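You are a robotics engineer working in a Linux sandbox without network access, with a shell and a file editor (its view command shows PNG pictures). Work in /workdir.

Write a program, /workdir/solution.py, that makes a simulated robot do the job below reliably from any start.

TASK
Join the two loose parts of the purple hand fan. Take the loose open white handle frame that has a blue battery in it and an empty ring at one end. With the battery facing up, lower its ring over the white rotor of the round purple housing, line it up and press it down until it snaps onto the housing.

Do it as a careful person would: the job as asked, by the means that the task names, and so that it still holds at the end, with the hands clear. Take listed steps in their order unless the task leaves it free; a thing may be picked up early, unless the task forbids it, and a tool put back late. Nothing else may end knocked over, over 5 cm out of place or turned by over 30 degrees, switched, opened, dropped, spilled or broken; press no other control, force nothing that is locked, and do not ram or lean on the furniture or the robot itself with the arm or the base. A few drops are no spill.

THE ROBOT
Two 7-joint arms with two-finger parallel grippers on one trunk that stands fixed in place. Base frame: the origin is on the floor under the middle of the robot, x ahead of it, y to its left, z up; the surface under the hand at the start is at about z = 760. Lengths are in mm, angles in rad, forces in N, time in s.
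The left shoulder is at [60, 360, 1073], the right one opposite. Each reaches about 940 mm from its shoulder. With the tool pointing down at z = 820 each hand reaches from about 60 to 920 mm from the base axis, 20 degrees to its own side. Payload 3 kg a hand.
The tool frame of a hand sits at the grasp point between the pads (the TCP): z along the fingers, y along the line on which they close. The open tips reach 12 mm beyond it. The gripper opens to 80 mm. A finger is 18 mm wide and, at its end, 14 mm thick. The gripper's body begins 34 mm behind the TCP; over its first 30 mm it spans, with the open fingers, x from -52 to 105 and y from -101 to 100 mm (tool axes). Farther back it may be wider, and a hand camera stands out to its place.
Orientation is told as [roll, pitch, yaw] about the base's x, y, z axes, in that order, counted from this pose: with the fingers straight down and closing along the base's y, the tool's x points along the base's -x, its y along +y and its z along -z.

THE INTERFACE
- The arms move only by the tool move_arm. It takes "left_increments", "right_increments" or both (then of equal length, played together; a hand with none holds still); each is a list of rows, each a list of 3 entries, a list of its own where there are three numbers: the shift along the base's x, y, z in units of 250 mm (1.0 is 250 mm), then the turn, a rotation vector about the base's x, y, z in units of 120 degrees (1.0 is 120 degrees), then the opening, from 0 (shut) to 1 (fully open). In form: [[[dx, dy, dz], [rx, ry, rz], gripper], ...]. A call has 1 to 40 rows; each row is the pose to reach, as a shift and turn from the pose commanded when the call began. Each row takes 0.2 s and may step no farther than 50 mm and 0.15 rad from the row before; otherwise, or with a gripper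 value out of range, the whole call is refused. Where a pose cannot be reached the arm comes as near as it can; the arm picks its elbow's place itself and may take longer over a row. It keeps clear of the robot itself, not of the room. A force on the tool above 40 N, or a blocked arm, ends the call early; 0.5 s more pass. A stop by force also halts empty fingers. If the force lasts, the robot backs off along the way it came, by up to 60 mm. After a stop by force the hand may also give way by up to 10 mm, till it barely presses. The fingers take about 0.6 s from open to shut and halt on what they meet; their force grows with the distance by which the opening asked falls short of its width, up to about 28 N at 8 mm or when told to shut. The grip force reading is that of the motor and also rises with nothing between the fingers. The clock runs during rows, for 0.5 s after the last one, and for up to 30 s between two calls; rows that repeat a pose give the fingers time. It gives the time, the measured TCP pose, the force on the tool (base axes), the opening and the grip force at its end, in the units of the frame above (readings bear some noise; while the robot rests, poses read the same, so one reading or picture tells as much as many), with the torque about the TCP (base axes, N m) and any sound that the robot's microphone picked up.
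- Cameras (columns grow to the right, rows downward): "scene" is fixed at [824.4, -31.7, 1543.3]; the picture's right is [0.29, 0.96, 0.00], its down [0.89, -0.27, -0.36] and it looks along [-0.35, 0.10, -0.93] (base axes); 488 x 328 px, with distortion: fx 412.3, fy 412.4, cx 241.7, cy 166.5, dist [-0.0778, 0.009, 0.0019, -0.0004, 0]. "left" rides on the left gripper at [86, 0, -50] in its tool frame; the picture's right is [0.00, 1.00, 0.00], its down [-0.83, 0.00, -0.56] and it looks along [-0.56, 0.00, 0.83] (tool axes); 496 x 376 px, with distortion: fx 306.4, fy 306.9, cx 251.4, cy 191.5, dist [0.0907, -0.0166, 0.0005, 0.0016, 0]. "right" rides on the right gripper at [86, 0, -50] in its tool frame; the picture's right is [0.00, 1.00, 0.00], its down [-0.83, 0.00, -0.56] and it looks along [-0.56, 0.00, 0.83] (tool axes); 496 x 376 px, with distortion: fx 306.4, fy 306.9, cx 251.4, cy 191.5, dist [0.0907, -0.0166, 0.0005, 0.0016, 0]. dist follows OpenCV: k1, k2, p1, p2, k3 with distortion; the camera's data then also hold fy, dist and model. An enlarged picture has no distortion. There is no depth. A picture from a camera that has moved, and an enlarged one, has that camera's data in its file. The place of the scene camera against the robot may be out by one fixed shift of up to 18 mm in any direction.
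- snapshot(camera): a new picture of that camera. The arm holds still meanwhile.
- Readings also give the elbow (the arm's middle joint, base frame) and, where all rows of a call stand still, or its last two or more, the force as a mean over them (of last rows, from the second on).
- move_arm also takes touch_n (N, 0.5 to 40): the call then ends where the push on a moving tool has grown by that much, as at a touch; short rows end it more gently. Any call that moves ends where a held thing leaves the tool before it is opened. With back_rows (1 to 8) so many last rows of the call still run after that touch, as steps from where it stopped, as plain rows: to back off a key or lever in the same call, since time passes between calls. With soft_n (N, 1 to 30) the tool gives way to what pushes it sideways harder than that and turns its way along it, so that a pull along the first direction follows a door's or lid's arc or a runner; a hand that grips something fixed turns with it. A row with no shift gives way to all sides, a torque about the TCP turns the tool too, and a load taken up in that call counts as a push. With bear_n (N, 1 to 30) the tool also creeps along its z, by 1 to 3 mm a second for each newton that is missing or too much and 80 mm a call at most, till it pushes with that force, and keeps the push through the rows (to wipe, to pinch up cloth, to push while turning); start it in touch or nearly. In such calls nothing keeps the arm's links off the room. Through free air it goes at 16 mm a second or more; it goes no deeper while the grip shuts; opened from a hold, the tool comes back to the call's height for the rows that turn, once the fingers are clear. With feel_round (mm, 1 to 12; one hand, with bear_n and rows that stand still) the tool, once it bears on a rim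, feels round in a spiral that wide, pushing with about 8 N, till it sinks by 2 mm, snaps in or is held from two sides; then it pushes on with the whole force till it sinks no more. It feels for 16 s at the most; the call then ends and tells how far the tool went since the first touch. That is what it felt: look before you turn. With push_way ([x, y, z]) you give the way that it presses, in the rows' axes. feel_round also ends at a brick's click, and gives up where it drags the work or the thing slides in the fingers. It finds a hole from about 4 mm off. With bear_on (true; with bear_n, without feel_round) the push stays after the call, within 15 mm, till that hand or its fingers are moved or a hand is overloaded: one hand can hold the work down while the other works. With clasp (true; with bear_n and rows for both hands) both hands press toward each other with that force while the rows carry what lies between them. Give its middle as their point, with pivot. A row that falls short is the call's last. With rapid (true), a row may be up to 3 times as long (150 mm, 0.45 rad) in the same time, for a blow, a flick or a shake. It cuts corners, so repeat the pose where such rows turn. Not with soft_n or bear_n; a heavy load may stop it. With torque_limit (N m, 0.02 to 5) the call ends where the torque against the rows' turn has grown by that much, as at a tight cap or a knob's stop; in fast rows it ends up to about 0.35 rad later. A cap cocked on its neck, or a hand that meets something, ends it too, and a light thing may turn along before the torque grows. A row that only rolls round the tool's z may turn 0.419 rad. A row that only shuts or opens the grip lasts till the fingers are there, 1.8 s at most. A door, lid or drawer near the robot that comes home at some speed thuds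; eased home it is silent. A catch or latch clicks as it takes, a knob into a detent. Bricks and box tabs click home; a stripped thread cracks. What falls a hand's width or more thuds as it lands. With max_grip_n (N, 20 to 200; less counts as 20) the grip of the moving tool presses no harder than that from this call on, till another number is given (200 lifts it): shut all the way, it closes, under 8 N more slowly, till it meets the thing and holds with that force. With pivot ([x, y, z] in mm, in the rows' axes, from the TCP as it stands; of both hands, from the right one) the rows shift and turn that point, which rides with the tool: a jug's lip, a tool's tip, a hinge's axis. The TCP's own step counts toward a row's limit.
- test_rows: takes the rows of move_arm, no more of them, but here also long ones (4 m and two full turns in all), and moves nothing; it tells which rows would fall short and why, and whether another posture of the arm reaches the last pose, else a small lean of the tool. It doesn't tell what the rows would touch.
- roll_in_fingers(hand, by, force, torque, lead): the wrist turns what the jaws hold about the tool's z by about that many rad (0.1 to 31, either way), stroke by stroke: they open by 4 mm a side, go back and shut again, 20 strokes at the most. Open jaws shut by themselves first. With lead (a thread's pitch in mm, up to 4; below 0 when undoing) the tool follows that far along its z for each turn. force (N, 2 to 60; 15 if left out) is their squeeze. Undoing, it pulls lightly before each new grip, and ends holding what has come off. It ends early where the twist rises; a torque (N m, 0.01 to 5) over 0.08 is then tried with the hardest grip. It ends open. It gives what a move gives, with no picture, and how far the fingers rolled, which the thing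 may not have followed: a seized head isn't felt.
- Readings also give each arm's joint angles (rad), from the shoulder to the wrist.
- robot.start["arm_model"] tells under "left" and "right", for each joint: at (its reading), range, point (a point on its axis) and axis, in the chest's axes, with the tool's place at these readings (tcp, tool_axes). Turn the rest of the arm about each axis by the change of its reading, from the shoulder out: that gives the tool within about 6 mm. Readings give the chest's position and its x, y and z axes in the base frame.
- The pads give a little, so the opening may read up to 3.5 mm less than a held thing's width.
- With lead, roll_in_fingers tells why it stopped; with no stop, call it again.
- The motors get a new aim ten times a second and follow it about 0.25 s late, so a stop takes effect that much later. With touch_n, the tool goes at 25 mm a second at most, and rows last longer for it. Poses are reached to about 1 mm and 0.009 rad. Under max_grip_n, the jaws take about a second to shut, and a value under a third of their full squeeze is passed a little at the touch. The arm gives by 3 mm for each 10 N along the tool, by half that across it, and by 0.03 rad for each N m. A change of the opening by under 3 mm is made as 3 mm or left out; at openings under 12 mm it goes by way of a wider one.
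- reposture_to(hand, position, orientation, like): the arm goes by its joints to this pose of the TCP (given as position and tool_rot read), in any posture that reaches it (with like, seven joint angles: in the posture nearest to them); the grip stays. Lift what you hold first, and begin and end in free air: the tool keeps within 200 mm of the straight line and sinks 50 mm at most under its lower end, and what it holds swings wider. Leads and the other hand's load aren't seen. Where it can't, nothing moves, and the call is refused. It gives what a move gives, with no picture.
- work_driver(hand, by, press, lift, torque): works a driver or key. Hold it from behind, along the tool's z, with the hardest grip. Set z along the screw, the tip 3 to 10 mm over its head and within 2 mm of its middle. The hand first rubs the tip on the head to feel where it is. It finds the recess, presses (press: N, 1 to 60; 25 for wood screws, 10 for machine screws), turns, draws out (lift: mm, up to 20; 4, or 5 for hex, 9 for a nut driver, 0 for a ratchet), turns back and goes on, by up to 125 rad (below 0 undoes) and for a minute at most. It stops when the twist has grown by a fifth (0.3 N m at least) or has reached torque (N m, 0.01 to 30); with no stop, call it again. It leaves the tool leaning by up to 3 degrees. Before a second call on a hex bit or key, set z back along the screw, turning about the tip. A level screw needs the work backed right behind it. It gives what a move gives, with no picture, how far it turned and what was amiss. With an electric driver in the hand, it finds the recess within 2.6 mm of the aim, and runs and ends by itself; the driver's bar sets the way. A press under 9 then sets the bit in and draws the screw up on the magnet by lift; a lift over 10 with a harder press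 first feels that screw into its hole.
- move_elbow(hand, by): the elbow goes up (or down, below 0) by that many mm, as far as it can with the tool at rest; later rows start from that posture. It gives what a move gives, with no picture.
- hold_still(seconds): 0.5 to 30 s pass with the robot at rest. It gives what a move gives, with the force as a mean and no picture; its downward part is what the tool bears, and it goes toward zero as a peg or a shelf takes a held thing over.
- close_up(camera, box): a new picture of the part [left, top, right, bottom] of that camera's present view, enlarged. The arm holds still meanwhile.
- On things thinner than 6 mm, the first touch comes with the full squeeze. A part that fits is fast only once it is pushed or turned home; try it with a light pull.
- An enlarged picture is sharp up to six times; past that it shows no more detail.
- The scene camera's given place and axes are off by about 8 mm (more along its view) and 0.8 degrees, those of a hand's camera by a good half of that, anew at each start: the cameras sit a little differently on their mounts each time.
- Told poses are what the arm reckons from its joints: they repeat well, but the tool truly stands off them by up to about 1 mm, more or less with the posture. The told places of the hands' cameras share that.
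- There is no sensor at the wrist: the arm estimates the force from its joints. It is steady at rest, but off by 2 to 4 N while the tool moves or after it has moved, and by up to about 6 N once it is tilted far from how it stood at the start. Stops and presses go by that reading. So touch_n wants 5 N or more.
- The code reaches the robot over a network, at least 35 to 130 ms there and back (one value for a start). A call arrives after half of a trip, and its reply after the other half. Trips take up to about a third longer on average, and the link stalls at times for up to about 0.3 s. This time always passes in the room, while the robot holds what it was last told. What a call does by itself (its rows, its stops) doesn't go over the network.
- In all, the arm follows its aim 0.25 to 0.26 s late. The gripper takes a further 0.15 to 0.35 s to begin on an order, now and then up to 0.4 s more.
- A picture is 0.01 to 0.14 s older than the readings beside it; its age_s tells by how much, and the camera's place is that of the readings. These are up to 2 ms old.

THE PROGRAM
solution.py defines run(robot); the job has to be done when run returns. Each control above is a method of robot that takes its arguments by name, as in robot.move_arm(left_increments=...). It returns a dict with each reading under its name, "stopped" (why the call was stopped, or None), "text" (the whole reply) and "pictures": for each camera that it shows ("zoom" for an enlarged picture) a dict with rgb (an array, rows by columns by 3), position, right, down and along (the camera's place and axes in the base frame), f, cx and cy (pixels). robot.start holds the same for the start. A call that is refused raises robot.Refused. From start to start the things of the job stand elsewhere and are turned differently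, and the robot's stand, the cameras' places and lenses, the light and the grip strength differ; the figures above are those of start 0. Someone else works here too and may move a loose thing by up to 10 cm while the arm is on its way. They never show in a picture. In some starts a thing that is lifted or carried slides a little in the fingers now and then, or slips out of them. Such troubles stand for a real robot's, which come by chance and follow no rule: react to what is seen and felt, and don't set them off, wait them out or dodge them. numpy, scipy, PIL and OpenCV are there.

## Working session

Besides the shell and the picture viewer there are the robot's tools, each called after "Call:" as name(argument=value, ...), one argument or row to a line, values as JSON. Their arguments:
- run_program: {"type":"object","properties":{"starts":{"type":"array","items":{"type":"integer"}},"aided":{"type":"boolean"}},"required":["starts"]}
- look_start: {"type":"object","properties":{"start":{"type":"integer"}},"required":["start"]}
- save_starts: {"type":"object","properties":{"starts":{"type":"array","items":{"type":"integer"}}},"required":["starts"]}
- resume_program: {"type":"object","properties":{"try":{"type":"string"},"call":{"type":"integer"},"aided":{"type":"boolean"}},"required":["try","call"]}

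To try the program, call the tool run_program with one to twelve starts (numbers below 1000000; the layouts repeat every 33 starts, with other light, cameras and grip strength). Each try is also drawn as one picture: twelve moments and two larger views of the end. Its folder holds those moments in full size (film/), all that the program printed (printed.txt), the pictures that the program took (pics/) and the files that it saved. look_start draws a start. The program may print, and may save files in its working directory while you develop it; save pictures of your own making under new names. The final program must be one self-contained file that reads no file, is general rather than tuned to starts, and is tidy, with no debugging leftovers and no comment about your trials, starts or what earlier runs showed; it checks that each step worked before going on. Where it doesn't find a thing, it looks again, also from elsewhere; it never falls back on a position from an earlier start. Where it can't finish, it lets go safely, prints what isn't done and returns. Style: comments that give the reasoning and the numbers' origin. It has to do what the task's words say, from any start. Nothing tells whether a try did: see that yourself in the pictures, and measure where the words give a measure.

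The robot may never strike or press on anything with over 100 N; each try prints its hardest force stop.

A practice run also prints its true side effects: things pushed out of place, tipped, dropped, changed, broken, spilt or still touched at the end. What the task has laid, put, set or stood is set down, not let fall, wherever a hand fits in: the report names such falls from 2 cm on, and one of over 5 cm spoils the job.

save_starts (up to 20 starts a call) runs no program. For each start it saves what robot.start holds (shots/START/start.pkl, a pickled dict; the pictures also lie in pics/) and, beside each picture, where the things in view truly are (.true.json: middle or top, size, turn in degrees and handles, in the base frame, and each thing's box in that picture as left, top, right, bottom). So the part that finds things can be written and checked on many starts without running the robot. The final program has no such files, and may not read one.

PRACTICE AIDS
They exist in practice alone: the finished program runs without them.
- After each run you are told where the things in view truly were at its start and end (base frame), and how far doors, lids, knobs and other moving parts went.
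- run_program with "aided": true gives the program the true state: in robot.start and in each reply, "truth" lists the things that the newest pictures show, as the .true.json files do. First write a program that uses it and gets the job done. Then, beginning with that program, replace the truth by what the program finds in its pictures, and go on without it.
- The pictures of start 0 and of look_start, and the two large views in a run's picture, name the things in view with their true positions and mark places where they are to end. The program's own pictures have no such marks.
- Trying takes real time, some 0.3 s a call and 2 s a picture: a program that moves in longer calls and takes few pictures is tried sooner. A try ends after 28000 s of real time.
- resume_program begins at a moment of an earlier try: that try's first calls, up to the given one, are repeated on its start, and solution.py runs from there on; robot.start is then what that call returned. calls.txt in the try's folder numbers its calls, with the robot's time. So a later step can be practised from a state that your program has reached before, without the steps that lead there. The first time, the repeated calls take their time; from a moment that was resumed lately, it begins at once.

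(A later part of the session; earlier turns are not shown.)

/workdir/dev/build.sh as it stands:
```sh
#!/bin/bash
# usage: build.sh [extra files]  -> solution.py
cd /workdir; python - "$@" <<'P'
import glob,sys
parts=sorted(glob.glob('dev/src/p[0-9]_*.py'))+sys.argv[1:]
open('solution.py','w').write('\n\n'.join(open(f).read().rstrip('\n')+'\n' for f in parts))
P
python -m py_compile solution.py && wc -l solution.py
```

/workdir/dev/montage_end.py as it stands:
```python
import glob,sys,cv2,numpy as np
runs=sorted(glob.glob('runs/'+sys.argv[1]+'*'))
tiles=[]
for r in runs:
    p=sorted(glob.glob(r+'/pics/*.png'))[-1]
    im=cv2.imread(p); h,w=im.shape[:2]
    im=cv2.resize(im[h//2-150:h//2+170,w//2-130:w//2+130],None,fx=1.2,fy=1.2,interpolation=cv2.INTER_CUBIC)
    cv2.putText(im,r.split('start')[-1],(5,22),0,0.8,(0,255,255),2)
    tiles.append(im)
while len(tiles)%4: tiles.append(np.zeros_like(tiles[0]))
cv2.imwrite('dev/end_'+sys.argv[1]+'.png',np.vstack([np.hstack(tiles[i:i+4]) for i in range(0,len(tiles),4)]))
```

```bash
cd /workdir && python dev/montage_end.py 099; ls dev/end_099.png; cat dev/src/p7*.py
```

```text
dev/end_099.png
# ----------------------------------------------------------------------------------- the job

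Survey = namedtuple("Survey", "middle views")
RING_MIDDLE = np.array([0, 0, RING_FOOT])
ATTEMPTS, PRESSES = 20, 3


def rubbing(stance, width):
    """A level spiral out from the stance, and back."""
    return [stance._replace(p=stance.p + width * k * way(13 * k)) for k in np.linspace(0.35, 1, 14)] + [stance]


class Job:
    def __init__(self, robot):
        self.robot = robot
        self.arms = [Arm(robot, "left"), Arm(robot, "right")]
        self.mounts = Mounts()
        self.surveys, self.map, self.plan = [], None, None
        self.housing = self.frame = None      # where they were last seen
        self.taken_from = None                # where the frame last lay well
        self.home = None                      # the housing before this program moved it
        self.doubt = 0                        # how far the housing may be from there
        self.hold = None                      # how the frame is or was last held
        self.in_hand = None                   # while it is held: its pose in that tool's axes
        self.tips = [0.]                      # and by how much it may have tipped from that pose
        self.ring_is_on = False               # whether the ring has come down onto the housing
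        self.astray = False                   # whether the frame may have fallen and lie anyhow
        self.misses = 0                       # how often in a row it could not be picked up
        self.tugs = 0                         # how often it was lifted with its ring in the housing
        self.parked = set()

    @property
    def table(self):
        return self.mounts.table

    @property
    def snapped(self):
        return any(arm.heard_snap for arm in self.arms)

    def carried(self):
        return chain(self.hold.arm.tool, self.in_hand)

    def load(self, sag=0.):
        """The undersides of the hand and the held frame, in the tool's axes; its heavy end may sag."""
        frame = place(self.in_hand, FOOTPRINT)
        tips = [*self.tips, sag * np.sign(self.hold.at - BALANCE_AT)]
        return np.concatenate([hand_points(2 * WALL_OUT)] + [frame @ turn("y", tip) for tip in tips])

    def planner(self):
        return Planner(self.arms, self.map, self.housing, self.frame)

    # ---- moving

    def park(self, arm):
        if arm not in self.parked:
            angle = RAD(20) * np.sign(arm.shoulder[1])
            rest = Stance(arm.shoulder * [1, 1, 0] + 550 * way(angle) + (self.table + 270) * UP, angle, 0.)
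            if arm.move(*arm.route(arm.unwound(rest), self.table + 200), opening=80.) or arm.is_twisted():
                arm.reposture(rest)
            self.parked.add(arm)

    def go(self, arm, stance, opening=80., sequel=None):
        """Take an empty hand to the stance, over everything on the table."""
        self.park(self.arms[arm is self.arms[0]])
        self.parked.discard(arm)
        arm.travel(arm.unwound(stance, sequel), self.table + TALLEST + 40, opening=opening)

    def step(self, arm, *stances, **options):
        stop = arm.move(*stances, **options)
        if stop:
            raise Trouble(f"the {arm.side} arm was stopped: {stop}")

    def set_fingers(self, arm, opening):
        arm.play([arm.aim] * 5, opening)

    # ---- looking

    def bare_picture(self, arm):
        return self.mounts.correct(View(self.robot.snapshot(camera=arm.side)["pictures"][arm.side], arm.side))

    def picture(self, arm):
        view = self.bare_picture(arm)
        view.hide_fingers(arm.tool, arm.read("finger_gap"))
        return view

    def close_up(self, arm, point, size):
        """An enlarged picture that reaches about size mm to each side of the point."""
        whole = View(self.robot.start["pictures"][arm.side], arm.side)
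        whole.told = chain(arm.tool, Pose(CAMERA_AT, CAMERA_AXES))
        limits = np.array(whole.clear.shape[::-1])
        half = np.minimum(size * pixels_per_mm(self.mounts.correct(whole), point) / limits[1], 0.5) * limits
        middle = np.clip(whole.project(point), half, limits - half)
        box = [int(v) for v in np.r_[middle - half, middle + half]]
        view = View(self.robot.close_up(camera=arm.side, box=box)["pictures"]["zoom"], arm.side)
        self.mounts.correct(view).hide_fingers(arm.tool, arm.read("finger_gap"))
        return view

    def look_through_ring(self):
        """Measure how the frame sits in the fingers; returns the view with the frame masked."""
        arm = self.hold.arm
        view = self.bare_picture(arm)               # the ring is in front of the fingers
        fit = fit_held_frame(view, self.carried())
        if fit is None:
            self.tips = RAD([-45, -20, 0, 20, 45])      # tipped any farther, it meets the gripper
            raise Trouble("the ring is not where the hand should hold it")
        self.in_hand = chain(inverse(arm.tool), fit.pose)
        view.hide_frame(fit.pose)
        view.hide_fingers(arm.tool, arm.read("finger_gap"))
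        return view

    def viewpoint(self, arms, point, distance, pitches, other_yaw=None):
        """The easiest (arm, stance) that looks at the point; if it can, well apart from other_yaw."""
        options = []
        for arm in arms:
            for angle in RAD(np.arange(0, 360, 15)):
                for k, pitch in enumerate(pitches):
                    stance = arm.unwound(looking_at(point, distance, angle, pitch))
                    cost = 3 * k + 0.3 * abs(stance.yaw - arm.aim.yaw) + np.linalg.norm(point - arm.shoulder) / 100
                    if other_yaw is not None:
                        cost += 15 * max(RAD(75) - abs(wrap(angle - other_yaw)), 0)
                    options.append((cost + 2 * arm.strain(stance), arm, stance))
        cost, arm, stance = min(options, key=lambda option: option[0])
        if not np.isfinite(cost):
            raise OutOfSight("no hand can look there")
        return arm, stance

    def survey(self, spot, reuse=90):
        """Three pictures from 400 mm above the spot, 60 mm apart, unless some near it are at hand."""
        spot = np.r_[spot[:2], self.table]
        for survey in self.surveys:
            if np.linalg.norm(survey.middle - spot) < reuse:
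                return survey
        arm, stance = self.viewpoint(self.arms, spot, 400, [CAMERA_SLANT, RAD(20)])
        self.go(arm, stance)
        views = [self.picture(arm)]
        for side in (1, -1):
            self.step(arm, stance._replace(p=stance.p - 60 * way(arm.azimuth(stance.p) + side * np.pi / 4)))
            views.append(self.picture(arm))
        self.surveys.append(Survey(spot, views))
        return self.surveys[-1]

    def spots(self, last, guesser, offset):
        """Where to look for a part: where it was, where the scene camera has it, then all over."""
        if last is not None:
            yield place(last, offset)
        for fresh in (False, True):
            if fresh:
                for arm in self.arms:
                    self.park(arm)
            scene = (self.robot.snapshot(camera="scene") if fresh else self.robot.start)["pictures"]["scene"]
            for _, guess in guesser(View(scene), (650, 0), (400, 800), self.table)[:2]:
                yield place(guess, offset)
        for y in (-150, 150, -450, 450):
            for x in (780, 550):
                yield np.array([x, y, self.table])

    def guesses(self, last, guesser, offset, least):
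        """Likely poses of a part, from the hand cameras' surveys of one spot after another."""
        tried = []
        for spot in self.spots(last, guesser, offset):
            try:
                survey = self.survey(spot)
            except OutOfSight:
                continue
            if not any(survey is other for other in tried):
                tried.append(survey)
                view = self.mounts.correct(survey.views[0])
                found = guesser(view, survey.middle, 240, self.table)
                yield from (guess for score, guess in found[:2] if score > least)

    def inspect_housing(self, guess, arms):
        """From straight above, where the notch shows, and then from another side."""
        point = guess.p + RIM_Z * UP
        arm, stance = self.viewpoint(arms, point, 165, [CAMERA_SLANT, RAD(24)])
        self.go(arm, stance)
        first = self.close_up(arm, point, 55)
        fit = fit_housing(first, guess, self.mounts.margin(arm.side) + 2, from_above=True)
        if fit is None:
            return None
        self.go(*self.viewpoint([arm], point, 165, [RAD(10), RAD(22), CAMERA_SLANT], stance.yaw))
        second = self.close_up(arm, point, 55)
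        again = fit_housing(second, fit.pose, self.mounts.margin(arm.side))
        return again and self.mounts.learn([first, second], [fit.pose, again.pose], RIM_Z)

    def find_housing(self):
        last = self.housing
        for guess in self.guesses(last, housing_guesses, [0, 0, 0], 0.1):
            found = self.inspect_housing(guess, self.arms)
            if found:
                if last is None or not close_to(last, found, 12):
                    self.home = found
                self.doubt = 0
                return found
        raise DeadEnd("the purple housing was not found")

    def find_frame(self):
        # In full view the frame scores about 0.5, other round things under 0.2.
        for guess in self.guesses(self.frame, frame_guesses, [50, 0, 0], 0.2):
            return guess
        self.astray = self.frame is not None
        raise DeadEnd("the frame was not found lying with its battery up")

    def draw_map(self):
        surveys = [[self.mounts.correct(view) for view in survey.views] for survey in self.surveys]
        self.map = TableMap(surveys, self.table, self.housing, self.frame)

    def look_round(self):
        self.surveys = []
        self.housing = self.find_housing()
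        self.frame = self.taken_from = self.find_frame()
        # Each part needs the map all round it.
        for point in (self.housing.p, place(self.frame, [50, 0, 0])):
            with suppress(OutOfSight):
                self.survey(point)
        self.draw_map()
        # Whatever the map does not show counts as tall, and the hand needs 150 mm round the housing.
        distances = np.linalg.norm(self.map.unknown - self.housing.p, axis=1)
        if (distances < 150).any():
            with suppress(OutOfSight):
                self.survey(self.map.unknown[distances.argmin()], reuse=0)
            self.draw_map()

    # ---- acting

    def shift_housing(self, shift):
        """Make room for the handle, hardly lifting, so that the cooling plate stays flat."""
        arm = shift.arm
        if not self.mounts.knows(arm.side) and not self.inspect_housing(self.housing, [arm]):
            raise Trouble("the housing has been moved")
        self.go(arm, shift.grip._replace(p=shift.grip.p + 75 * UP + 20 * way(shift.grip.yaw)), WIDE, shift.grip)
        fit = fit_housing(self.picture(arm), self.housing, 4)
        if fit is None:
            raise Trouble("the housing has been moved")
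        slip = (fit.pose.p - self.housing.p) * [1, 1, 0]
        turns = arm.aim.yaw - shift.grip.yaw
        path = [Stance(s.p + slip, s.yaw + turns, s.pitch) for s in shift.path]
        self.step(arm, path[0].raised(36))
        self.step(arm, path[0], stride=6, touch_n=10)
        self.set_fingers(arm, 0.)
        try:
            if abs(arm.read("finger_gap") - 2 * RIM_OUT) > 4:
                raise Trouble("the fingers did not close on the housing")
            self.step(arm, *[s.raised(3) for s in path], path[-1], stride=4, touch_n=15)
        finally:
            self.set_fingers(arm, WIDE)
            swing = turn("z", arm.aim.yaw - path[0].yaw)
            self.housing = Pose(np.r_[arm.tool.p[:2], self.table], swing @ self.housing.R)
        self.step(arm, arm.aim.raised(40), stride=10)
        found = self.inspect_housing(self.housing, [arm])
        if found is None:
            raise Trouble("the housing is not where it was put")
        self.housing = found

    def pick_frame(self, hold):
        arm = hold.arm
        views, poses = [], []
        grip = holding(self.frame, hold)
        self.misses += 1
        if not self.mounts.knows(arm.side):
            self.go(*self.viewpoint([arm], place(self.frame, [40, 0, RING_Z]), 200,
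                                    [CAMERA_SLANT, RAD(20), RAD(5)], grip.yaw))
            views.append(self.picture(arm))
        # From here, and leaning a little more, the whole ring is in view.
        above = holding(self.frame, Hold(arm, min(hold.lean + RAD(12), LEANS.max()), GRIP_AT)).raised(75)
        self.go(arm, arm.within_reach(above), sequel=grip)
        views.append(self.picture(arm))
        for view in views:
            fit = fit_frame(view, self.frame, self.mounts.margin(arm.side), 0)
            if fit is None:
                self.astray = True
                raise Trouble("the frame has been moved")
            poses.append(fit.pose)
        self.frame = self.taken_from = self.mounts.learn(views, poses, RING_Z)
        self.take_frame(hold)
        self.misses = 0

    def take_frame(self, hold):
        arm = hold.arm
        grip = arm.facing(holding(self.frame, hold))
        self.step(arm, grip.raised(70), opening=NARROW)
        self.step(arm, grip.raised(25))
        if arm.move(grip, stride=6, touch_n=8) or arm.read("ft_force")[2] > 4:
            if arm.tool.p[2] > grip.p[2] + 3:
                raise Trouble("a finger came down on something")
            self.step(arm, arm.aim.raised(2.5))       # the jaws must not scrape over the table
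        self.set_fingers(arm, 0.)
        if abs(arm.read("finger_gap") - 2 * WALL_OUT) > 2.5:
            self.set_fingers(arm, NARROW)
            self.astray = True
            raise Trouble("the fingers did not close on the frame")
        self.hold, self.in_hand, self.tips = hold, chain(inverse(arm.tool), self.frame), [0.]

    def aim_for(self, goal):
        """The stance that brings the held frame to the goal, making up for the arm's present lag."""
        arm, now = self.hold.arm, self.carried()
        aim = Stance(arm.aim.p, arm.aim.yaw + wrap(heading(goal) - heading(now)),
                     arm.aim.pitch + pitch_of(goal) - pitch_of(now))
        ring = place(self.in_hand, RING_MIDDLE)
        wanted = place(arm.aim.pose, ring) + place(goal, RING_MIDDLE) - place(now, RING_MIDDLE)
        return aim._replace(p=wanted - aim.pose.R @ ring)

    def carry(self, goal):
        """Take the frame to a stance, as low as its way allows, so that a slip does no harm."""
        arm = self.hold.arm
        goal = arm.unwound(goal)
        start, *route = self.planner().route(arm, goal, self.in_hand)
        route = [start] + [arm.within_reach(s) for s in route]
        # It keeps 7 mm over what the map shows, even if it slides in the fingers on the way,
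        # and as much over things too flat for the map and over a housing that has been lost.
        level, sagging = (np.array([place(s.pose, self.load(sag)) for s in route]) for sag in (0., RAD(22)))
        unseen = self.table + (ROTOR_Z if self.doubt else LOWEST)
        lifts = 7 + np.maximum(self.map.obstacles(8, housing=self.housing)(sagging), unseen - level[..., 2].min(1))
        route = [s.raised(mm) for s, mm in zip(route, ndimage.maximum_filter1d(lifts, 3))]
        self.step(arm, *route, goal, stride=18)

    def let_go(self):
        arm = self.hold.arm
        self.frame, self.in_hand = self.carried(), None
        self.set_fingers(arm, NARROW)
        self.step(arm, arm.aim.raised(35), stride=8)

    def put_frame_down(self, spot):
        """A frame that has tipped in the fingers is levelled again by the table."""
        arm = self.hold.arm
        down = holding(spot, self.hold)
        self.carry(down.raised(self.table + 14 - place(down.pose, self.load())[:, 2].min()))
        arm.move(arm.facing(down).raised(-1), stride=3, touch_n=12)
        self.let_go()
        self.frame = spot

    def ring_to(self, height):
        """The stance that has the ring level at this height over the housing."""
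        arm = self.hold.arm
        stance = self.aim_for(lifted(self.housing, height))
        if not LEANS.min() - RAD(4) < stance.pitch < LEANS.max() + RAD(4) or not arm.reaches(stance):
            raise Trouble("the frame has tipped too far in the fingers")
        return stance

    def see_housing(self, view):
        fit = fit_housing(view, self.housing, 2) or fit_housing(view, self.housing, 7)
        if fit:
            self.housing = standing(fit.pose, self.table)
        return bool(fit)

    def line_up(self):
        """Ring and housing are measured in one picture, so the camera's own errors cancel."""
        arm = self.hold.arm
        if not self.see_housing(self.look_through_ring()):
            # The ring may hide the rim: go to where the rim shows through it.
            ring = place(self.carried(), RING_MIDDLE)
            sight = ring - place(arm.tool, CAMERA_AT)
            wanted = self.housing.p + RIM_Z * UP + sight * (HOVER_Z + RING_Z - RIM_Z) / sight[2]
            self.step(arm, arm.aim._replace(p=arm.aim.p + wanted - ring), stride=15)
            if not self.see_housing(self.look_through_ring()):
                self.doubt = 100
                raise Trouble("the housing has been moved")
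        for _ in range(4):
            off = chain(inverse(self.housing), self.carried())
            if np.hypot(*off.p[:2]) < 1.5 and abs(heading(off)) < RAD(1.5) and abs(pitch_of(off)) < RAD(2):
                return
            self.step(arm, self.ring_to(HOVER_Z), stride=15)
            self.see_housing(self.look_through_ring())
        raise Trouble("the ring does not stay over the housing")

    def lower_ring(self):
        """Down over the rotor, to just above the rim."""
        arm = self.hold.arm
        self.line_up()
        if self.map.obstacles(2)(place(self.ring_to(SEAT_Z).pose, hand_points(NARROW))) > 0:
            raise Trouble("held like this, the frame leaves the hand no room")
        for height in (HOVER_Z - 6, SEAT_Z + 14, SEAT_Z + 9, SEAT_Z + 6):
            self.step(arm, self.ring_to(height), stride=5, touch_n=8)

    def seat_ring(self):
        """The fit is closer than the arm's aim, so the ring is rubbed round till it drops in."""
        arm = self.hold.arm
        self.ring_is_on = True
        for width in (0, 2.2, 3):
            # Aiming 1 mm too low makes the arm push with 5 to 10 N; more would tip the frame.
            if arm.move(self.ring_to(SEAT_Z - 1), stride=1.5, touch_n=18) is None and width:
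                self.step(arm, *rubbing(arm.aim, width))
            self.look_through_ring()
            # Lying on the rim, the ring stands 2.5 to 3 mm higher than in its seat.
            if place(self.carried(), [RING_IN, 0, 0])[2] < self.table + SEAT_Z + 1.7:
                break
        self.let_go()

    def see_frame_on_housing(self, arm):
        """Let go, the frame rests on the sill and with its tail on the table, 7 degrees off level."""
        guess = nudge(lifted(self.housing, SEAT_Z), np.array([0, 0, 0, 0, RAD(7), 0]), np.array([RIM_OUT, 0, 0]))
        point = place(guess, [20, 0, RING_Z])
        stance = looking_at(point, 170, heading(guess), RAD(20))
        if not np.isfinite(arm.strain(stance)):
            _, stance = self.viewpoint([arm], point, 170, [CAMERA_SLANT, RAD(20)])
        up = np.array([SEAT_Z * UP, np.zeros(3)])
        for shift in (3, 7):
            self.go(arm, stance)
            view = self.picture(arm)
            fit = fit_frame(view, guess, shift, RAD(6), past_rotor(view, self.housing, FRAME_EDGES + up) - up)
            if fit:
                self.frame = fit.pose
                self.housing = standing(Pose(place(fit.pose, RING_MIDDLE), fit.pose.R), self.table)
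                return
            _, stance = self.viewpoint([arm], point, 170, [CAMERA_SLANT, RAD(20)], stance.yaw)
        raise Trouble("the frame is not seen on the housing")

    def press_ring(self):
        """Press on the ring itself with both fingertips; pushed by its handle, it only tips."""
        self.ring_is_on, self.astray = False, True      # unless it snaps in, it has to be set anew
        arm = self.plan.press.arm
        self.see_frame_on_housing(arm)
        # The first touch may jolt the light parts askew; each press works them a little straighter.
        for _ in range(PRESSES):
            stance = pressing(self.housing, self.plan.press)
            self.go(arm, stance.raised(25), NARROW, stance)
            stance = arm.facing(stance)
            self.step(arm, stance.raised(9), stride=8, touch_n=10)
            arm.move(stance.raised(-25), stride=1.5, touch_n=24)      # the catches take at about 18 N
            self.step(arm, stance.raised(30), stride=8)
            self.see_frame_on_housing(arm)
            if self.snapped:
                return
            print("No snap was heard at this press.")
        raise Trouble("the ring did not snap in")

    def housing_comes_along(self):
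        """Lift the frame bit by bit: the rotor keeps its place in the picture only if it rises too."""
        arm = self.hold.arm
        rotor = level_grid(self.housing.p, 14, 0.5, self.table + ROTOR_Z - 5)
        # A housing that hangs on by one side rises half as far and fits neither case well. Such a
        # picture counts as rising at first, and less so each time that pressing has not helped.
        caution = 1.2 - 0.1 * self.tugs
        self.tugs += 1
        after = self.picture(arm)
        for _ in range(3):                        # a whole lift may be lost to a slide in the fingers
            self.step(arm, arm.aim.raised(8), stride=2)
            before, after = after, self.picture(arm)
            risen = rotor + after.camera.p - before.camera.p
            (was, stayed, rose), known = zip(before.lay_flat(rotor), after.lay_flat(rotor), after.lay_flat(risen))
            known = np.all(known, 0)
            if np.abs(rose - was)[known].sum() < caution * np.abs(stayed - was)[known].sum():
                return True
        return False

    def lay_frame_flat(self, hold, floor_side):
        """Take a frame that leans on something, or stands on its side, to a bare spot."""
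        arm = hold.arm
        grip = holding(self.frame, hold)
        self.go(arm, grip.raised(55), 62., grip)
        arm.move(arm.facing(grip), stride=5, touch_n=8)
        self.set_fingers(arm, 0.)
        self.hold, self.in_hand, self.tips = hold, chain(inverse(arm.tool), self.frame), RAD([-12, 0, 12])
        gap, down = arm.read("finger_gap"), arm.aim
        if not BATTERY_Z - 6 < gap < 2 * WALL_OUT + 8:
            self.let_go()
            raise Trouble("the fingers did not close on the fallen frame")
        if np.linalg.norm(self.frame.p - self.housing.p) < 12:
            if self.housing_comes_along():        # then the ring sticks in it and needs only the press
                arm.move(down, stride=2, touch_n=8)
                self.ring_is_on = True
                return self.let_go()
            self.step(arm, down.raised(ROTOR_Z), stride=4)
        spot, _ = self.planner().resting_place(self.frame, RIM_OUT + 25, [(0, hold)])
        spot = spot or self.taken_from
        if gap > BATTERY_Z + 5:
            return self.put_frame_down(spot)
        # On its side it is pushed over by its upper wall, and falls 22 mm toward its floor.
        across = floor_side * spot.R[:, 1]
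        self.put_frame_down(Pose(spot.p - 22 * across, spot.R))
        beside = arm.aim.raised(-11)
        self.step(arm, beside, beside._replace(p=beside.p + 46 * across), stride=4, touch_n=10)
        self.frame = spot

    def lies_flat(self, view):
        """Whether the frame lies flat where its battery was seen, its ring at either end."""
        for pose in (self.frame, nudge(self.frame, np.array([0, 0, 0, 0, 0, np.pi]), BATTERY_MIDDLE * way(0))):
            fit = fit_frame(view, pose, self.mounts.margin(view.side), RAD(9))
            if fit:
                self.frame = standing(fit.pose, self.table)
                return fit.pose.R[2, 2] > np.cos(RAD(4)) and fit.pose.p[2] < self.table + SEAT_Z / 2
        return False

    def recover_frame(self):
        """See how a fallen frame lies, until it lies flat or with its ring in the housing."""
        for _ in range(4):
            survey = self.survey(place(self.frame, [BATTERY_MIDDLE, 0, 0]), reuse=0)
            sightings = (frame_by_battery(view, self.frame, 200, self.table) for view in survey.views)
            self.frame, _ = next(filter(None, sightings), (self.frame, 0))
            hold = self.planner().rescue_hold()
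            if hold is None:
                break
            arm = hold.arm
            self.go(*self.viewpoint([arm], place(self.frame, [BATTERY_MIDDLE, 0, BATTERY_Z]), 230, [CAMERA_SLANT]))
            view = self.picture(arm)
            sighting = frame_by_battery(view, self.frame, 70, self.table)
            if sighting is None:
                break
            self.frame, floor_side = sighting
            # After two misses it is laid elsewhere anyway: on the motor's plug it still looks flat.
            if self.lies_flat(view) and self.misses < 2:
                break
            self.misses = 0
            self.lay_frame_flat(hold, floor_side)
            if self.ring_is_on:
                break
        self.astray = False

    def pass_frame_on(self, planner):
        """Lay the frame where a hand that can set it on the housing can take it."""
        seating = planner.seating_holds(self.housing)[:6] or [(0, self.plan.hold)]
        spot, hold = planner.resting_place(self.frame, RIM_OUT + 15, planner.picking_holds()[:6], seating)
        if spot is None:
            raise DeadEnd("the frame cannot be brought into reach of the hand that has to set it")
        self.pick_frame(hold)
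        self.put_frame_down(spot)

    def make_ready(self):
        """Bring both parts to where one hand can join them."""
        for _ in range(5):
            planner = self.planner()
            plan = self.plan = planner.plan(self.home)
            if plan is None:
                raise DeadEnd("there is no room or reach to set the frame on the housing")
            if plan.shift:
                self.shift_housing(plan.shift)
            elif not plan.direct:
                self.pass_frame_on(planner)
            else:
                return
        raise Trouble("the parts do not come to lie as planned")

    def attempt(self):
        if (self.astray or self.misses >= 2) and not self.ring_is_on:
            self.recover_frame()
        if not self.ring_is_on:
            self.look_round()
            self.make_ready()
            self.pick_frame(self.plan.hold)
            self.carry(self.ring_to(HOVER_Z))
            self.lower_ring()
            self.seat_ring()
        self.press_ring()

    def lay_frame_aside(self):
        arm = self.hold.arm
        self.set_fingers(arm, 0.)                     # just after a slip they are still closing
        if arm.read("finger_gap") < BATTERY_Z - 6:
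            self.frame, self.in_hand, self.astray = self.carried(), None, True
        elif self.ring_is_on:
            self.let_go()
        else:
            spot, _ = self.planner().resting_place(self.carried(), RIM_OUT + 15 + self.doubt, [(0, self.hold)])
            self.put_frame_down(spot or self.taken_from)

    def clear_hands(self):
        """Lay down a frame that is still held, and lift both hands off the table's things."""
        for _ in range(3):
            try:
                if self.in_hand:
                    self.lay_frame_aside()
            except Trouble as reason:
                print(f"While laying the frame down: {reason}.")
        if self.in_hand:
            arm = self.hold.arm
            arm.move(arm.aim.raised(self.table - arm.aim.p[2]), stride=3, touch_n=8)
            self.frame, self.in_hand, self.astray = self.carried(), None, True
            self.set_fingers(arm, NARROW)
        for arm in self.arms:
            if arm.aim.p[2] < self.table + TALLEST + 30:
                arm.move(arm.aim.raised(self.table + TALLEST + 40 - arm.aim.p[2]), stride=15)
            if arm.is_twisted():
                self.park(arm)


def run(robot):
    job = Job(robot)
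    troubles = []

    def try_to(step, *arguments):
        try:
            step(*arguments)
        except (Trouble, robot.Refused) as trouble:
            print(f"Trouble: {trouble}.")
            troubles.append(trouble)

    for _ in range(ATTEMPTS):
        try_to(job.attempt)
        try_to(job.clear_hands)
        # A dead end may come from a poor look; only the fourth one is believed.
        if job.snapped or sum(isinstance(trouble, DeadEnd) for trouble in troubles) == 4:
            break
    for arm in job.arms:
        try_to(job.park, arm)
    print("The frame is snapped onto the housing." if job.snapped else
          "Not done: the frame is not snapped onto the housing.")
```

View /workdir/dev/end_099.png

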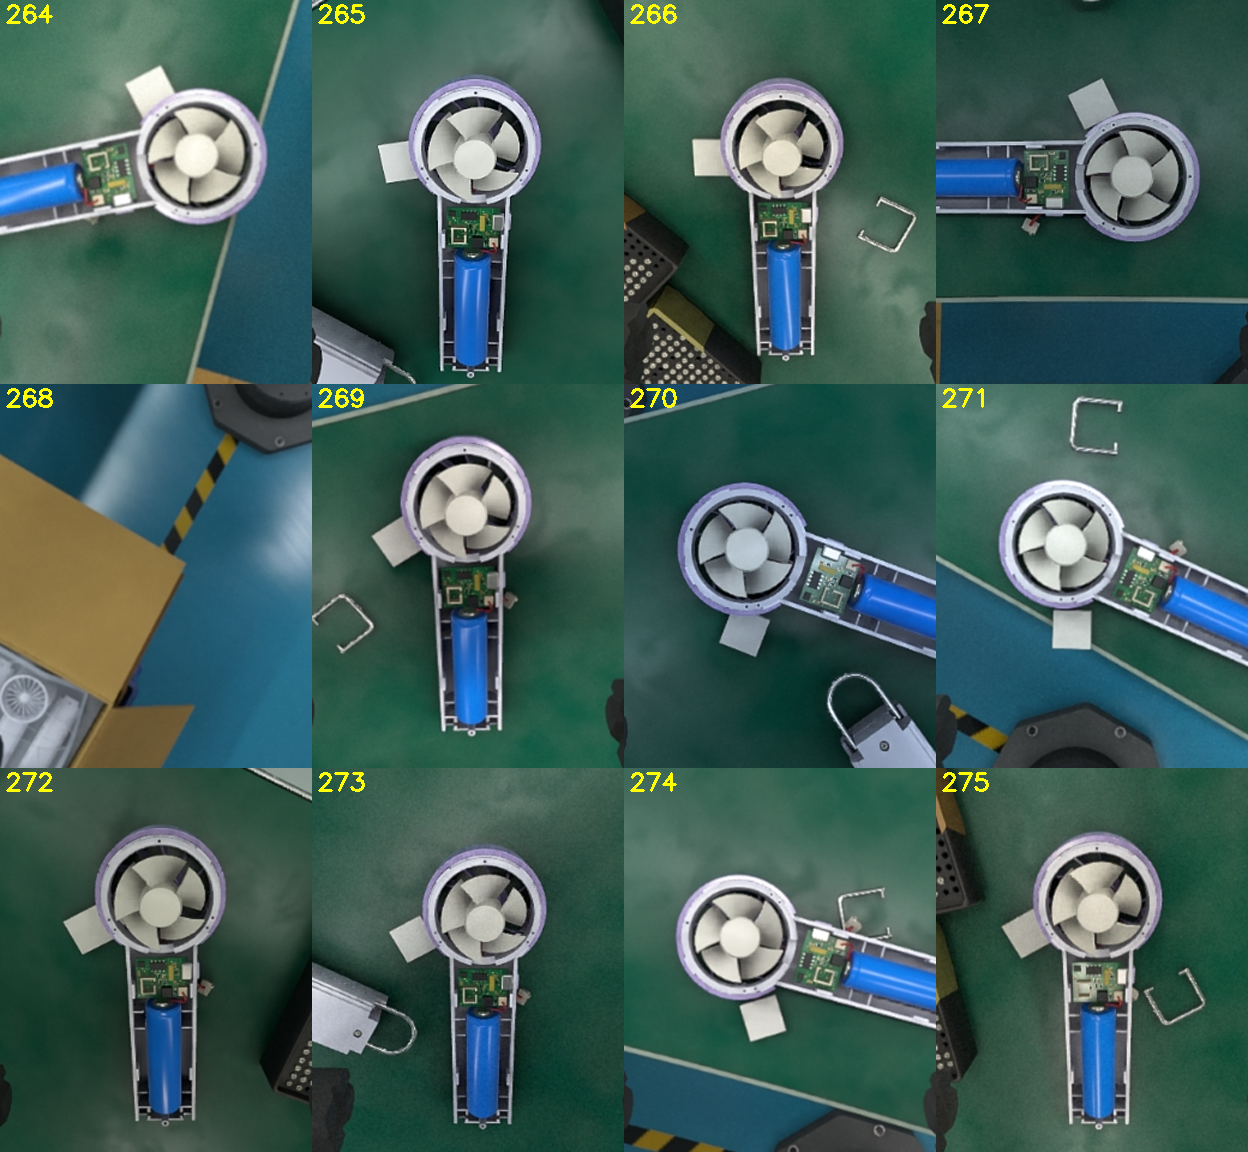

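```bash
cd /workdir && cat dev/src/p6*.py; cat dev/x_st2.py dev/x_fine.py dev/x_resume.py dev/touch.sh
```

```text
# ---------------------------------------------------------------------------------- planning

NARROW, WIDE = 46.0, 74.0         # openings: round the handle or the rotor; round the housing
GRIP_AT = 56.0                    # behind the frame's button, and the whole ring stays in view
GRIPS_AT = (GRIP_AT, 70, 84, 98, 112, 124)       # these will do just to lay it somewhere else
SEAT_Z = 14.0                     # height of the frame's floor with its ring in the housing
HOVER_Z = ROTOR_Z + 10
DETOUR = 12                       # cost of laying the frame down on the way
LEANS = RAD([0, 7, 14, 20, -7, -13, -17, -21])   # any more and the hand meets the battery or rotor
# The housing should stay within the task's 30 degrees and 50 mm, and joining moves it by up to
# 4 degrees and 3 mm more. A wide swing is only for when the handle has no room otherwise.
MOST_SWING, WIDE_SWING = RAD(26), RAD(50)
SWINGS = np.r_[np.linspace(-MOST_SWING, MOST_SWING, 7), -WIDE_SWING, WIDE_SWING]
SLIDES = (0, -13, -22, -30, -38, 10, 20)
FOOTPRINT = np.concatenate([circle(RING_OUT, RING_FOOT)[::3], block(np.linspace(25, TAIL, 12), [-17, 0, 17], [0])])

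Hold = namedtuple("Hold", "arm lean at")                   # how a hand holds the frame
Shift = namedtuple("Shift", "arm grip path")               # the housing's way to a better place
Press = namedtuple("Press", "arm lean angle")              # the hand on the ring; angle to the handle
Plan = namedtuple("Plan", "cost shift hold direct press")


def cheapest(options):
    """The possible ones of some (cost, ...), the cheapest first."""
    return sorted((option for option in options if np.isfinite(option[0])), key=lambda option: option[0])


def best_of(options):
    return next(iter(cheapest(options)), (np.inf, None))


def lean_cost(pitch):
    """Upright is best. Leaning back, the camera comes close to the ring and sees it less well."""
    return 9 * pitch if pitch > 0 else 100 * pitch ** 2 + 120 * max(-pitch - RAD(17), 0)


def hand_points(opening):
    """The undersides of fingers, body and camera, in the tool's axes."""
    def fingers(ys, z):
        ys = opening / 2 + np.array(ys)
        return block([-9, -3, 3, 9], np.r_[ys, -ys], [z])
    camera = block(np.linspace(70, 105, 5), np.linspace(-22, 22, 6), [-34])     # its face slants up from there
    return np.concatenate([fingers([2, 8, 14], FINGER_TIP), fingers([20], -10), fingers([28], -25),
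                           block(np.linspace(-40, 40, 11), np.linspace(-101, 101, 26), [-34]),
                           camera + np.outer(105 - camera[:, 0], [0, 0, -np.tan(CAMERA_SLANT)])])


def holding(frame, hold):
    """The stance that holds the frame's side walls, the fingertips 3.5 mm over its floor."""
    height = 3.5 + FINGER_TIP * np.cos(hold.lean) + 9 * abs(np.sin(hold.lean))
    return Stance(place(frame, [hold.at, 0, height]), heading(frame), hold.lean + pitch_of(frame))


def pressing(housing, press):
    """The stance that has two fingertips on the ring, left and right of the rotor."""
    tips = Stance(housing.p + (SEAT_Z + RING_Z) * UP, heading(housing) + press.angle, press.lean)
    # A leaning finger touches with its corner, which belongs over the ring's middle.
    return tips._replace(p=place(tips.pose, [7 * (press.lean > 0), 0, -FINGER_TIP]))


def lifted(pose, mm):
    return Pose(pose.p + mm * UP, pose.R)


def close_to(a, b, within):
    """Whether two standing poses differ by less than so many mm and so many degrees."""
    off = chain(inverse(a), b)
    return np.linalg.norm(off.p) < within and abs(heading(off)) < RAD(within)


def standing(pose, table):
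    """The pose set upright on the table."""
    return Pose(np.r_[pose.p[:2], table], turn("z", heading(pose)))


def shifted(housing, angle, slide):
    """The housing swung round its cooling plate and slid toward it.

    The plate trails on its leads. It hardly turns or moves while the housing swings by up to 50
    degrees about a point 28 mm toward it, and goes up to 38 mm away from it or 20 mm nearer.
    """
    return nudge(housing, np.r_[slide * way(PLATE_WAY), 0, 0, angle], 28 * way(PLATE_WAY))


def shift_cost(home, angle, slide):
    """The motor's plug goes three quarters as far as the middle of its lead, and must stay within 50 mm."""
    drag = np.linalg.norm(place(shifted(home, angle, slide), LEAD_MIDDLE) - place(home, LEAD_MIDDLE))
    return 6 + 5 * abs(angle) + 85 * (abs(angle) > MOST_SWING) + abs(slide) / 10 + 3 * max(drag - 38, 0)


class Planner:
    # Once let go, the handle slopes from the housing down to the table.
    HANDLE = block(np.linspace(36, TAIL, 20), np.linspace(-WALL_OUT, WALL_OUT, 7), [0])
    HANDLE[:, 2] = SEAT_Z * (TAIL - HANDLE[:, 0]) / (TAIL - RIM_OUT)

    def __init__(self, arms, table_map, housing, frame):
        self.arms, self.map, self.housing, self.frame = arms, table_map, housing, frame
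        self.on_things = table_map.obstacles(0)
        self.in_things = table_map.obstacles(4)
        self.near_things = table_map.obstacles(14)
        self.in_things_or_housing = table_map.obstacles(4, housing=housing)
        self.in_things_or_frame = table_map.obstacles(4, frame=frame)

    def hand_cost(self, arm, stance, opening, depth_in):
        blocked = depth_in(place(stance.pose, hand_points(opening))) > -2
        return np.inf if blocked else arm.strain(stance)

    def room_cost(self, housing):
        """How badly the handle would lie on a housing that stands like this."""
        # The tail has to come down on the table, and the housing has to stand on it.
        inside = self.map.inside[self.map.cells(place(housing, [[TAIL - 4, 0, 0], [95, 0, 0], [0, 0, 0]]))]
        level = place(lifted(housing, SEAT_Z), self.HANDLE * [1, 1, 0])
        if inside[1] < 8 or inside[2] < 24 or self.on_things(level) > 0:
            return np.inf
        # Over something low is a last resort: a plain white thing shows only by its low outline.
        sloping = place(housing, self.HANDLE)
        return (40 * (self.in_things(level) > 0) + 100 * (self.in_things(sloping) > 5)
                + 12 * (self.near_things(sloping) > 5) + 12 * (inside[0] < 8))

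    def pick_cost(self, frame, hold):
        if np.linalg.norm((place(frame, [hold.at, 0, 0]) - hold.arm.shoulder)[:2]) > 805 + 230 * abs(hold.lean):
            return np.inf                         # plainly too far, which saves working out the posture
        # A finger that pinches the lead against the handle drags the housing and rolls the plug over.
        u, v, _ = place(inverse(frame), place(self.housing, LEAD)).T
        pinches = ((abs(u - hold.at) < 13) & (abs(v) < NARROW / 2 + 9)).any()
        return self.hand_cost(hold.arm, holding(frame, hold), NARROW, self.in_things_or_housing) + 2 * DETOUR * pinches

    def press(self, housing):
        """The best (cost, Press)."""
        presses = [Press(arm, lean, angle) for arm in self.arms for lean in RAD([0, 8, 16])
                   for angle in RAD([0, 25, -25, 180, 155, -155])]
        return best_of((self.hand_cost(press.arm, pressing(housing, press), NARROW, self.in_things)
                        + lean_cost(press.lean) + 0.5 * abs(np.sin(press.angle)) + 0.3 * (abs(press.angle) > 1), press)
                       for press in presses)

    def shift(self, goal):
        """The best (cost, Shift) that takes the housing by its wall, clear of the notch."""
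        change = chain(inverse(self.housing), goal)
        pivot = 28 * way(PLATE_WAY)
        step = np.r_[place(change, pivot) - pivot, 0, 0, heading(change)]
        path = [nudge(self.housing, step * k, pivot) for k in np.linspace(0, 1, 7)]
        if any(self.in_things_or_frame(place(pose, circle(RIM_OUT, 3))) > 5 for pose in path[1:]):
            return np.inf, None
        options = []
        for arm in self.arms:
            for angle in RAD([0, 25, -25, 180, 155, -155]):
                for pitch in RAD([0, 10, -10, 18]):
                    stances = [Stance(pose.p + RIM_Z * UP, heading(self.housing) + step[5] * k + angle, pitch)
                               for pose, k in zip(path, np.linspace(0, 1, 7))]
                    # The wrist cannot pass its stop with the housing in the fingers.
                    if np.ptp([arm.unwound(s).yaw - s.yaw for s in stances]) < 1:
                        cost = max(self.hand_cost(arm, s, WIDE, self.in_things_or_frame) for s in stances[::3])
                        options.append((cost + lean_cost(pitch), Shift(arm, stances[0], stances)))
        return best_of(options)

    def seating_holds(self, housing):
        """(cost, Hold) for the ways to hold the frame over a housing that stands like this."""
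        options = []
        for hold in [Hold(arm, lean, GRIP_AT) for arm in self.arms for lean in LEANS]:
            seat, hover = (holding(lifted(housing, z), hold) for z in (SEAT_Z, HOVER_Z))
            cost = max(self.hand_cost(hold.arm, seat, NARROW, self.in_things), hold.arm.strain(hover))
            options.append((cost + lean_cost(hold.lean), hold))
        return cheapest(options)

    def picking_holds(self):
        """(cost, Hold) for the ways to pick the frame up where it lies."""
        holds = [Hold(arm, lean, at) for arm in self.arms for lean in LEANS[:4] for at in GRIPS_AT]
        return cheapest((self.pick_cost(self.frame, hold) + lean_cost(hold.lean) + abs(hold.at - BALANCE_AT) / 15, hold)
                        for hold in holds)

    def rescue_hold(self):
        """For a frame that may lie anyhow: at its balance point, the camera leaning clear of the ring."""
        holds = [Hold(arm, lean, at) for arm in self.arms for lean in LEANS for at in GRIPS_AT]
        return best_of((self.pick_cost(self.frame, hold) + 30 * abs(hold.lean - RAD(14))
                        + abs(hold.at - BALANCE_AT) / 10, hold) for hold in holds)[1]

    def best_hold(self, housing):
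        """(cost, Hold, whether the frame can be taken straight from where it lies)."""
        options = []
        for cost, hold in self.seating_holds(housing):
            fetch = self.pick_cost(self.frame, hold)
            options.append((cost + min(fetch, DETOUR), hold, fetch < DETOUR))
        return min(options, key=lambda option: option[0], default=(np.inf, None, False))

    def plan(self, home):
        """The cheapest way to join the parts; the housing stays within safe moves from home."""
        moved = not close_to(self.housing, home, 5)       # then only real need moves it again
        places = [(0, self.housing)]
        for angle in SWINGS:
            for slide in SLIDES:
                goal = shifted(home, angle, slide)
                stays = close_to(goal, self.housing, 2.5)     # no shift is more exact than that
                places.append((1 if stays else 24 * moved + shift_cost(home, angle, slide), goal))
        best = Plan(np.inf, None, None, False, None)
        for cost, goal in cheapest((cost + self.room_cost(goal), goal) for cost, goal in places):
            if cost >= best.cost:
                break
            hold_cost, hold, direct = self.best_hold(goal)
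            if cost + hold_cost < best.cost:
                press_cost, press = self.press(goal)
                grip_cost, shift = (0, None) if close_to(goal, self.housing, 2.5) else self.shift(goal)
                cost += hold_cost + press_cost + grip_cost
                if cost < best.cost:
                    best = Plan(cost, shift, hold, direct, press)
        return best if best.hold else None

    def fall_cost(self, frame):
        """How badly the frame would land if it slipped out of the fingers here."""
        frame = standing(frame, self.map.table)
        u, v, _ = place(inverse(frame), self.housing.p)
        # On the housing it stays upright only if its ring comes straight at the rotor.
        on_housing = -45 < u < TAIL + 20 and abs(v) < 48 and (abs(v) > 10 or u > 15)
        on_things = self.in_things(place(frame, FOOTPRINT * [1, 1, 0])) > 12
        off_table = self.map.inside[self.map.cells(place(frame, [[0, 0, 0], [BALANCE_AT, 0, 0]]))].min() < 15
        return 1 * on_housing + 1 * on_things + 3 * off_table

    def route(self, arm, goal, in_hand):
        """Level stances, 16 mm apart, on the safest way to carry the frame to the goal."""
        start = arm.aim._replace(p=np.r_[arm.aim.p[:2], goal.p[2]])
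        corners = [goal._replace(p=goal.p + turn("z", goal.yaw) @ offset)
                   for offset in block(*[[65, -65, 0, 130, -130]] * 2, [0])]
        behind = goal._replace(p=goal.p + 65 * way(goal.yaw))
        detours = [[]] + [[c] for c in corners] + [[c, behind] for c in corners]
        options = []
        for via in detours:
            route = [start] + path_through([start, *via, goal], 16)
            cost = sum(0.15 + self.fall_cost(chain(s.pose, in_hand)) for s in route)
            options.append((cost + sum(map(arm.strain, via)), route))
        return best_of(options)[1]

    def bare_spots(self, frame, keep_off):
        """(cost, pose) of places near the frame where it could lie, keep_off from the housing."""
        footprint = np.concatenate([block(np.linspace(-34, TAIL + 6, 24), np.linspace(-32, 32, 9), [0]),
                                    block([GRIP_AT - 12, GRIP_AT + 12], [-44, 44], [0])])
        # The frame balances well ahead of its last 25 mm, so these may hang over the table's edge.
        support = block([-RING_OUT, TAIL - 25, TAIL + 10], [-WALL_OUT, WALL_OUT], [0])
        empty = self.map.bare | (self.map.inside < 6)
        middle_now = place(frame, [65, 0, 0])
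        middles = level_grid(middle_now, 400, 15, self.map.table).reshape(-1, 3)
        options = []
        for angle in RAD(np.arange(-165, 181, 15)):
            R = turn("z", heading(frame) + angle)
            origins = middles - R @ [65, 0, 0]
            inside = self.map.inside[self.map.cells(origins[:, None] + support @ R.T)]
            origins, inside = (a[inside[:, :4].min(1) > 4] for a in (origins, inside))
            points = origins[:, None] + footprint @ R.T
            free = (empty[self.map.cells(points)].mean(1) > 0.99) & (self.near_things(points) < 0)
            free &= np.linalg.norm(points - self.housing.p, axis=2).min(1) > keep_off
            free &= np.linalg.norm(points - place(self.housing, LEAD[-1]), axis=2).min(1) > 12
            ways = np.linspace(middle_now, origins + R @ [65, 0, 0], 10)[..., :2]
            over_housing = np.linalg.norm(ways[3:] - self.housing.p[:2], axis=2).min(0) < 60
            costs = (np.linalg.norm(ways[-1] - ways[0], axis=1) / 60 + abs(angle) + 3 * over_housing
                     + 3 * (1 - ramp(inside.min(1), 0, 15)))
            options += [(cost, Pose(origin, R)) for cost, origin in zip(costs[free], origins[free])]
        return cheapest(options)

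    def resting_place(self, frame, keep_off, *choices):
        """The best bare spot that one hold out of each choice can reach, and the first of these holds."""
        best = (np.inf, None, None)
        least = sum(choice[0][0] for choice in choices) if all(choices) else np.inf
        for cost, pose in self.bare_spots(frame, keep_off):
            if cost + least >= best[0]:
                break
            picks = []
            for choice in choices:
                picks += cheapest((extra + self.pick_cost(pose, hold), hold) for extra, hold in choice)[:1]
            if len(picks) == len(choices) and cost + sum(extra for extra, _ in picks) < best[0]:
                best = (cost + sum(extra for extra, _ in picks), pose, picks[0][1])
        return best[1:]
def _tr(robot,arm):
    T={}
    for t in robot.snapshot(camera=arm.side).get('truth') or []:
        if t['name'] in ('motor housing','handle frame','cooling plate') and np.linalg.norm((np.array(t['centre'])-arm.tool.p)[:2])<90: T[t['name'].split()[1][0]]=(np.array(t['centre']),t['yaw'],t['tilt'])
    return T
def _st(T): return ' '.join(f'{k}{v[0].astype(int).tolist()}/{v[1]:.0f}/{v[2]}' for k,v in T.items())
def run(robot):
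    arm=min((Arm(robot,s) for s in('left','right')),key=lambda a:a.tool.p[2]); arm.opening=46.
    print(arm.side,arm.tool.p,np.degrees(arm.aim[1:]).round(1),arm.read('tool_rot'),arm.read('finger_gap'),arm.read('ft_force'),arm.read('moment'),robot.start['stopped'],_st(_tr(robot,arm)))
    from PIL import Image
    Image.fromarray(robot.snapshot(camera=arm.side)['pictures'][arm.side]['rgb']).save('own_hand.png')
    arm.move(arm.aim.raised(20),stride=4); print(_st(_tr(robot,arm)))
def _tr(robot,arm):
    T={}
    for t in robot.snapshot(camera=arm.side).get('truth') or []:
        if t['name'] in ('motor housing','handle frame','cooling plate') and np.linalg.norm((np.array(t['centre'])-arm.tool.p)[:2])<90: T[t['name'].split()[1][0]]=(np.array(t['centre']),t['yaw'],t['tilt'])
    return T
def _st(T): return ' '.join(f'{k}{v[0].astype(int).tolist()}/{v[1]:.0f}/{v[2]}' for k,v in T.items())
def run(robot):
    arm=min((Arm(robot,s) for s in('left','right')),key=lambda a:a.tool.p[2]); arm.opening=46.
    print(arm.side,arm.tool.p,np.degrees(arm.aim[1:]).round(1),arm.read('tool_rot'),arm.read('finger_gap'),_st(_tr(robot,arm)))
    s=arm.aim; arm.settled=True
    for dz in (-4,-5,-6,-6.7,-7.4,-8.1,-8.8,-9.5,-10.2,-11,-12,-13,-14,-15.5):
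        arm.play([s.raised(dz)]*2,46.)
        print(dz,(arm.tool.p-s.p).round(1),arm.read('ft_force'),arm.read('moment'),arm.read('finger_gap'),'SNAP'*arm.heard_snap,_st(_tr(robot,arm)))
    arm.move(s.raised(15),stride=4); print(_st(_tr(robot,arm)))
_run2=run
def run(robot):
    robot.start["pictures"]={c:robot.snapshot(camera=c)["pictures"][c] for c in ("scene","left","right")}
    _run2(robot)
#!/bin/bash
# touch.sh N SEED 'json' [side]
cd /workdir; python - "$@" <<'P'
import sys
s=open('dev/x_touch.py').read().replace('@N@',sys.argv[1]).replace('@SEED@',sys.argv[2]).replace('@V@',sys.argv[3]).replace('@SIDE@',(sys.argv+['right'])[4])
open('/tmp/xt.py','w').write(s)
P
dev/build.sh /tmp/xt.py
```

```bash
cd /workdir; ls -d */ | tail; ls tries | tail -5; cat tries/100*/printed.txt | cut -c1-220; cat tries/101*/printed.txt | cut -c1-250; grep -n "^[A-Z_, ]* = " dev/src/p1_view.py dev/src/p3_fit.py dev/src/p4_arm.py | cut -c1-200
```

```text
__pycache__/
dev/
pics/
runs/
shots/
start0/
dev/src/p1_view.py:14:RAD = np.radians
dev/src/p1_view.py:15:UP = np.array([0., 0., 1.])
dev/src/p1_view.py:16:TABLE_Z = 760.0                   # as told; the pictures refine it
dev/src/p1_view.py:20:RIM_IN, RIM_OUT, RIM_Z = 27.2, 29.5, 26.0
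dev/src/p1_view.py:21:NOTCH_HALF, SILL_Z = RAD(40), 13.0    # half the notch's width, and the wall's height in it
dev/src/p1_view.py:22:ROTOR_R, ROTOR_Z = 20.5, 45.0
dev/src/p1_view.py:23:PLATE_WAY = RAD(-59)              # a cooling plate hangs on short leads on this side
dev/src/p1_view.py:24:LEAD_MIDDLE = (45, 10, 0)         # the motor's lead leaves by the notch and bends aside to its plug
dev/src/p1_view.py:25:LEAD = np.concatenate([np.linspace([30, 0, 0], [42, 0, 0], 5), np.linspace([42, 0, 0], [56, 24, 0], 10)])
dev/src/p1_view.py:28:RING_IN, RING_STEP, RING_OUT = 23.2, 26.0, 27.1
dev/src/p1_view.py:29:RING_FOOT, LEDGE_Z, RING_Z = 8.3, 14.0, 16.6
dev/src/p1_view.py:30:WALL_IN, WALL_OUT, WALL_Z = 15.2, 16.7, 13.0
dev/src/p1_view.py:31:TAIL, BALANCE_AT = 130.5, 78.0
dev/src/p1_view.py:32:BATTERY_FROM, BATTERY_MIDDLE, BATTERY_TO, BATTERY_Z = 53.5, 86.0, 118.5, 21.0
dev/src/p3_fit.py:17:RIM_EDGES = np.concatenate([arc_edge(RIM_IN, RIM_Z, -1, (44, 180)), arc_edge(RIM_OUT, RIM_Z, 1, (44, 180))])
dev/src/p3_fit.py:18:NOTCH_EDGES = np.array([[r * way(side * NOTCH_HALF) + RIM_Z * UP, way(side * (NOTCH_HALF - np.pi / 2))]
dev/src/p3_fit.py:20:RING_EDGES = np.concatenate([arc_edge(RING_IN, RING_Z, -1, (22, 180)),
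dev/src/p3_fit.py:23:WALL_XS = np.r_[28:42:3, 52:95:3]              # clips widen the walls between these stretches
dev/src/p3_fit.py:24:FRAME_EDGES = np.concatenate([arc_edge(RING_IN, RING_Z, -1, (22, 180)), side_edge(WALL_XS, WALL_OUT, WALL_Z, 1),
dev/src/p3_fit.py:26:LEDGE_EDGES = arc_edge(RING_OUT, LEDGE_Z, 1, (60, 180))
dev/src/p3_fit.py:33:    R = Rotation.from_rotvec(step[3:6]).as_matrix()
dev/src/p4_arm.py:3:TOOL_DOWN = np.diag([-1., 1., -1.])
dev/src/p4_arm.py:4:CAMERA_AT = np.array([86., 0., -50.])          # in the tool's axes
dev/src/p4_arm.py:5:CAMERA_SLANT = np.arctan2(0.5613, 0.8277)      # a pitch of this much makes it look straight down
dev/src/p4_arm.py:6:CAMERA_AXES = np.array([[0, 1, 0], [-0.8277, 0, -0.5613], [-0.5613, 0, 0.8277]]).T
dev/src/p4_arm.py:7:FINGER_TIP = 12.0
dev/src/p4_arm.py:22:    R = pose.R @ TOOL_DOWN
dev/src/p4_arm.py:28:    R = Stance(point, yaw, pitch).pose.R
dev/src/p4_arm.py:54:    UPPER, FORE, UPPER_ANGLE, FORE_ANGLE = 326.6, 392.8, 0.255, 0.212
dev/src/p4_arm.py:55:    WRIST_ACROSS, WRIST_ALONG = 88.0, 207.0
dev/src/p4_arm.py:56:    LONGEST = 713.0                            # a little short of the straight arm
dev/src/p4_arm.py:75:        R = Rotation.from_euler("xyz", self.read("tool_rot")).as_matrix() @ TOOL_DOWN
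dev/src/p4_arm.py:90:        R = stance.pose.Rls: cannot access 'tries': No such file or directory
cat: 'tries/100*/printed.txt': No such file or directory
cat: 'tries/101*/printed.txt': No such file or directory
```

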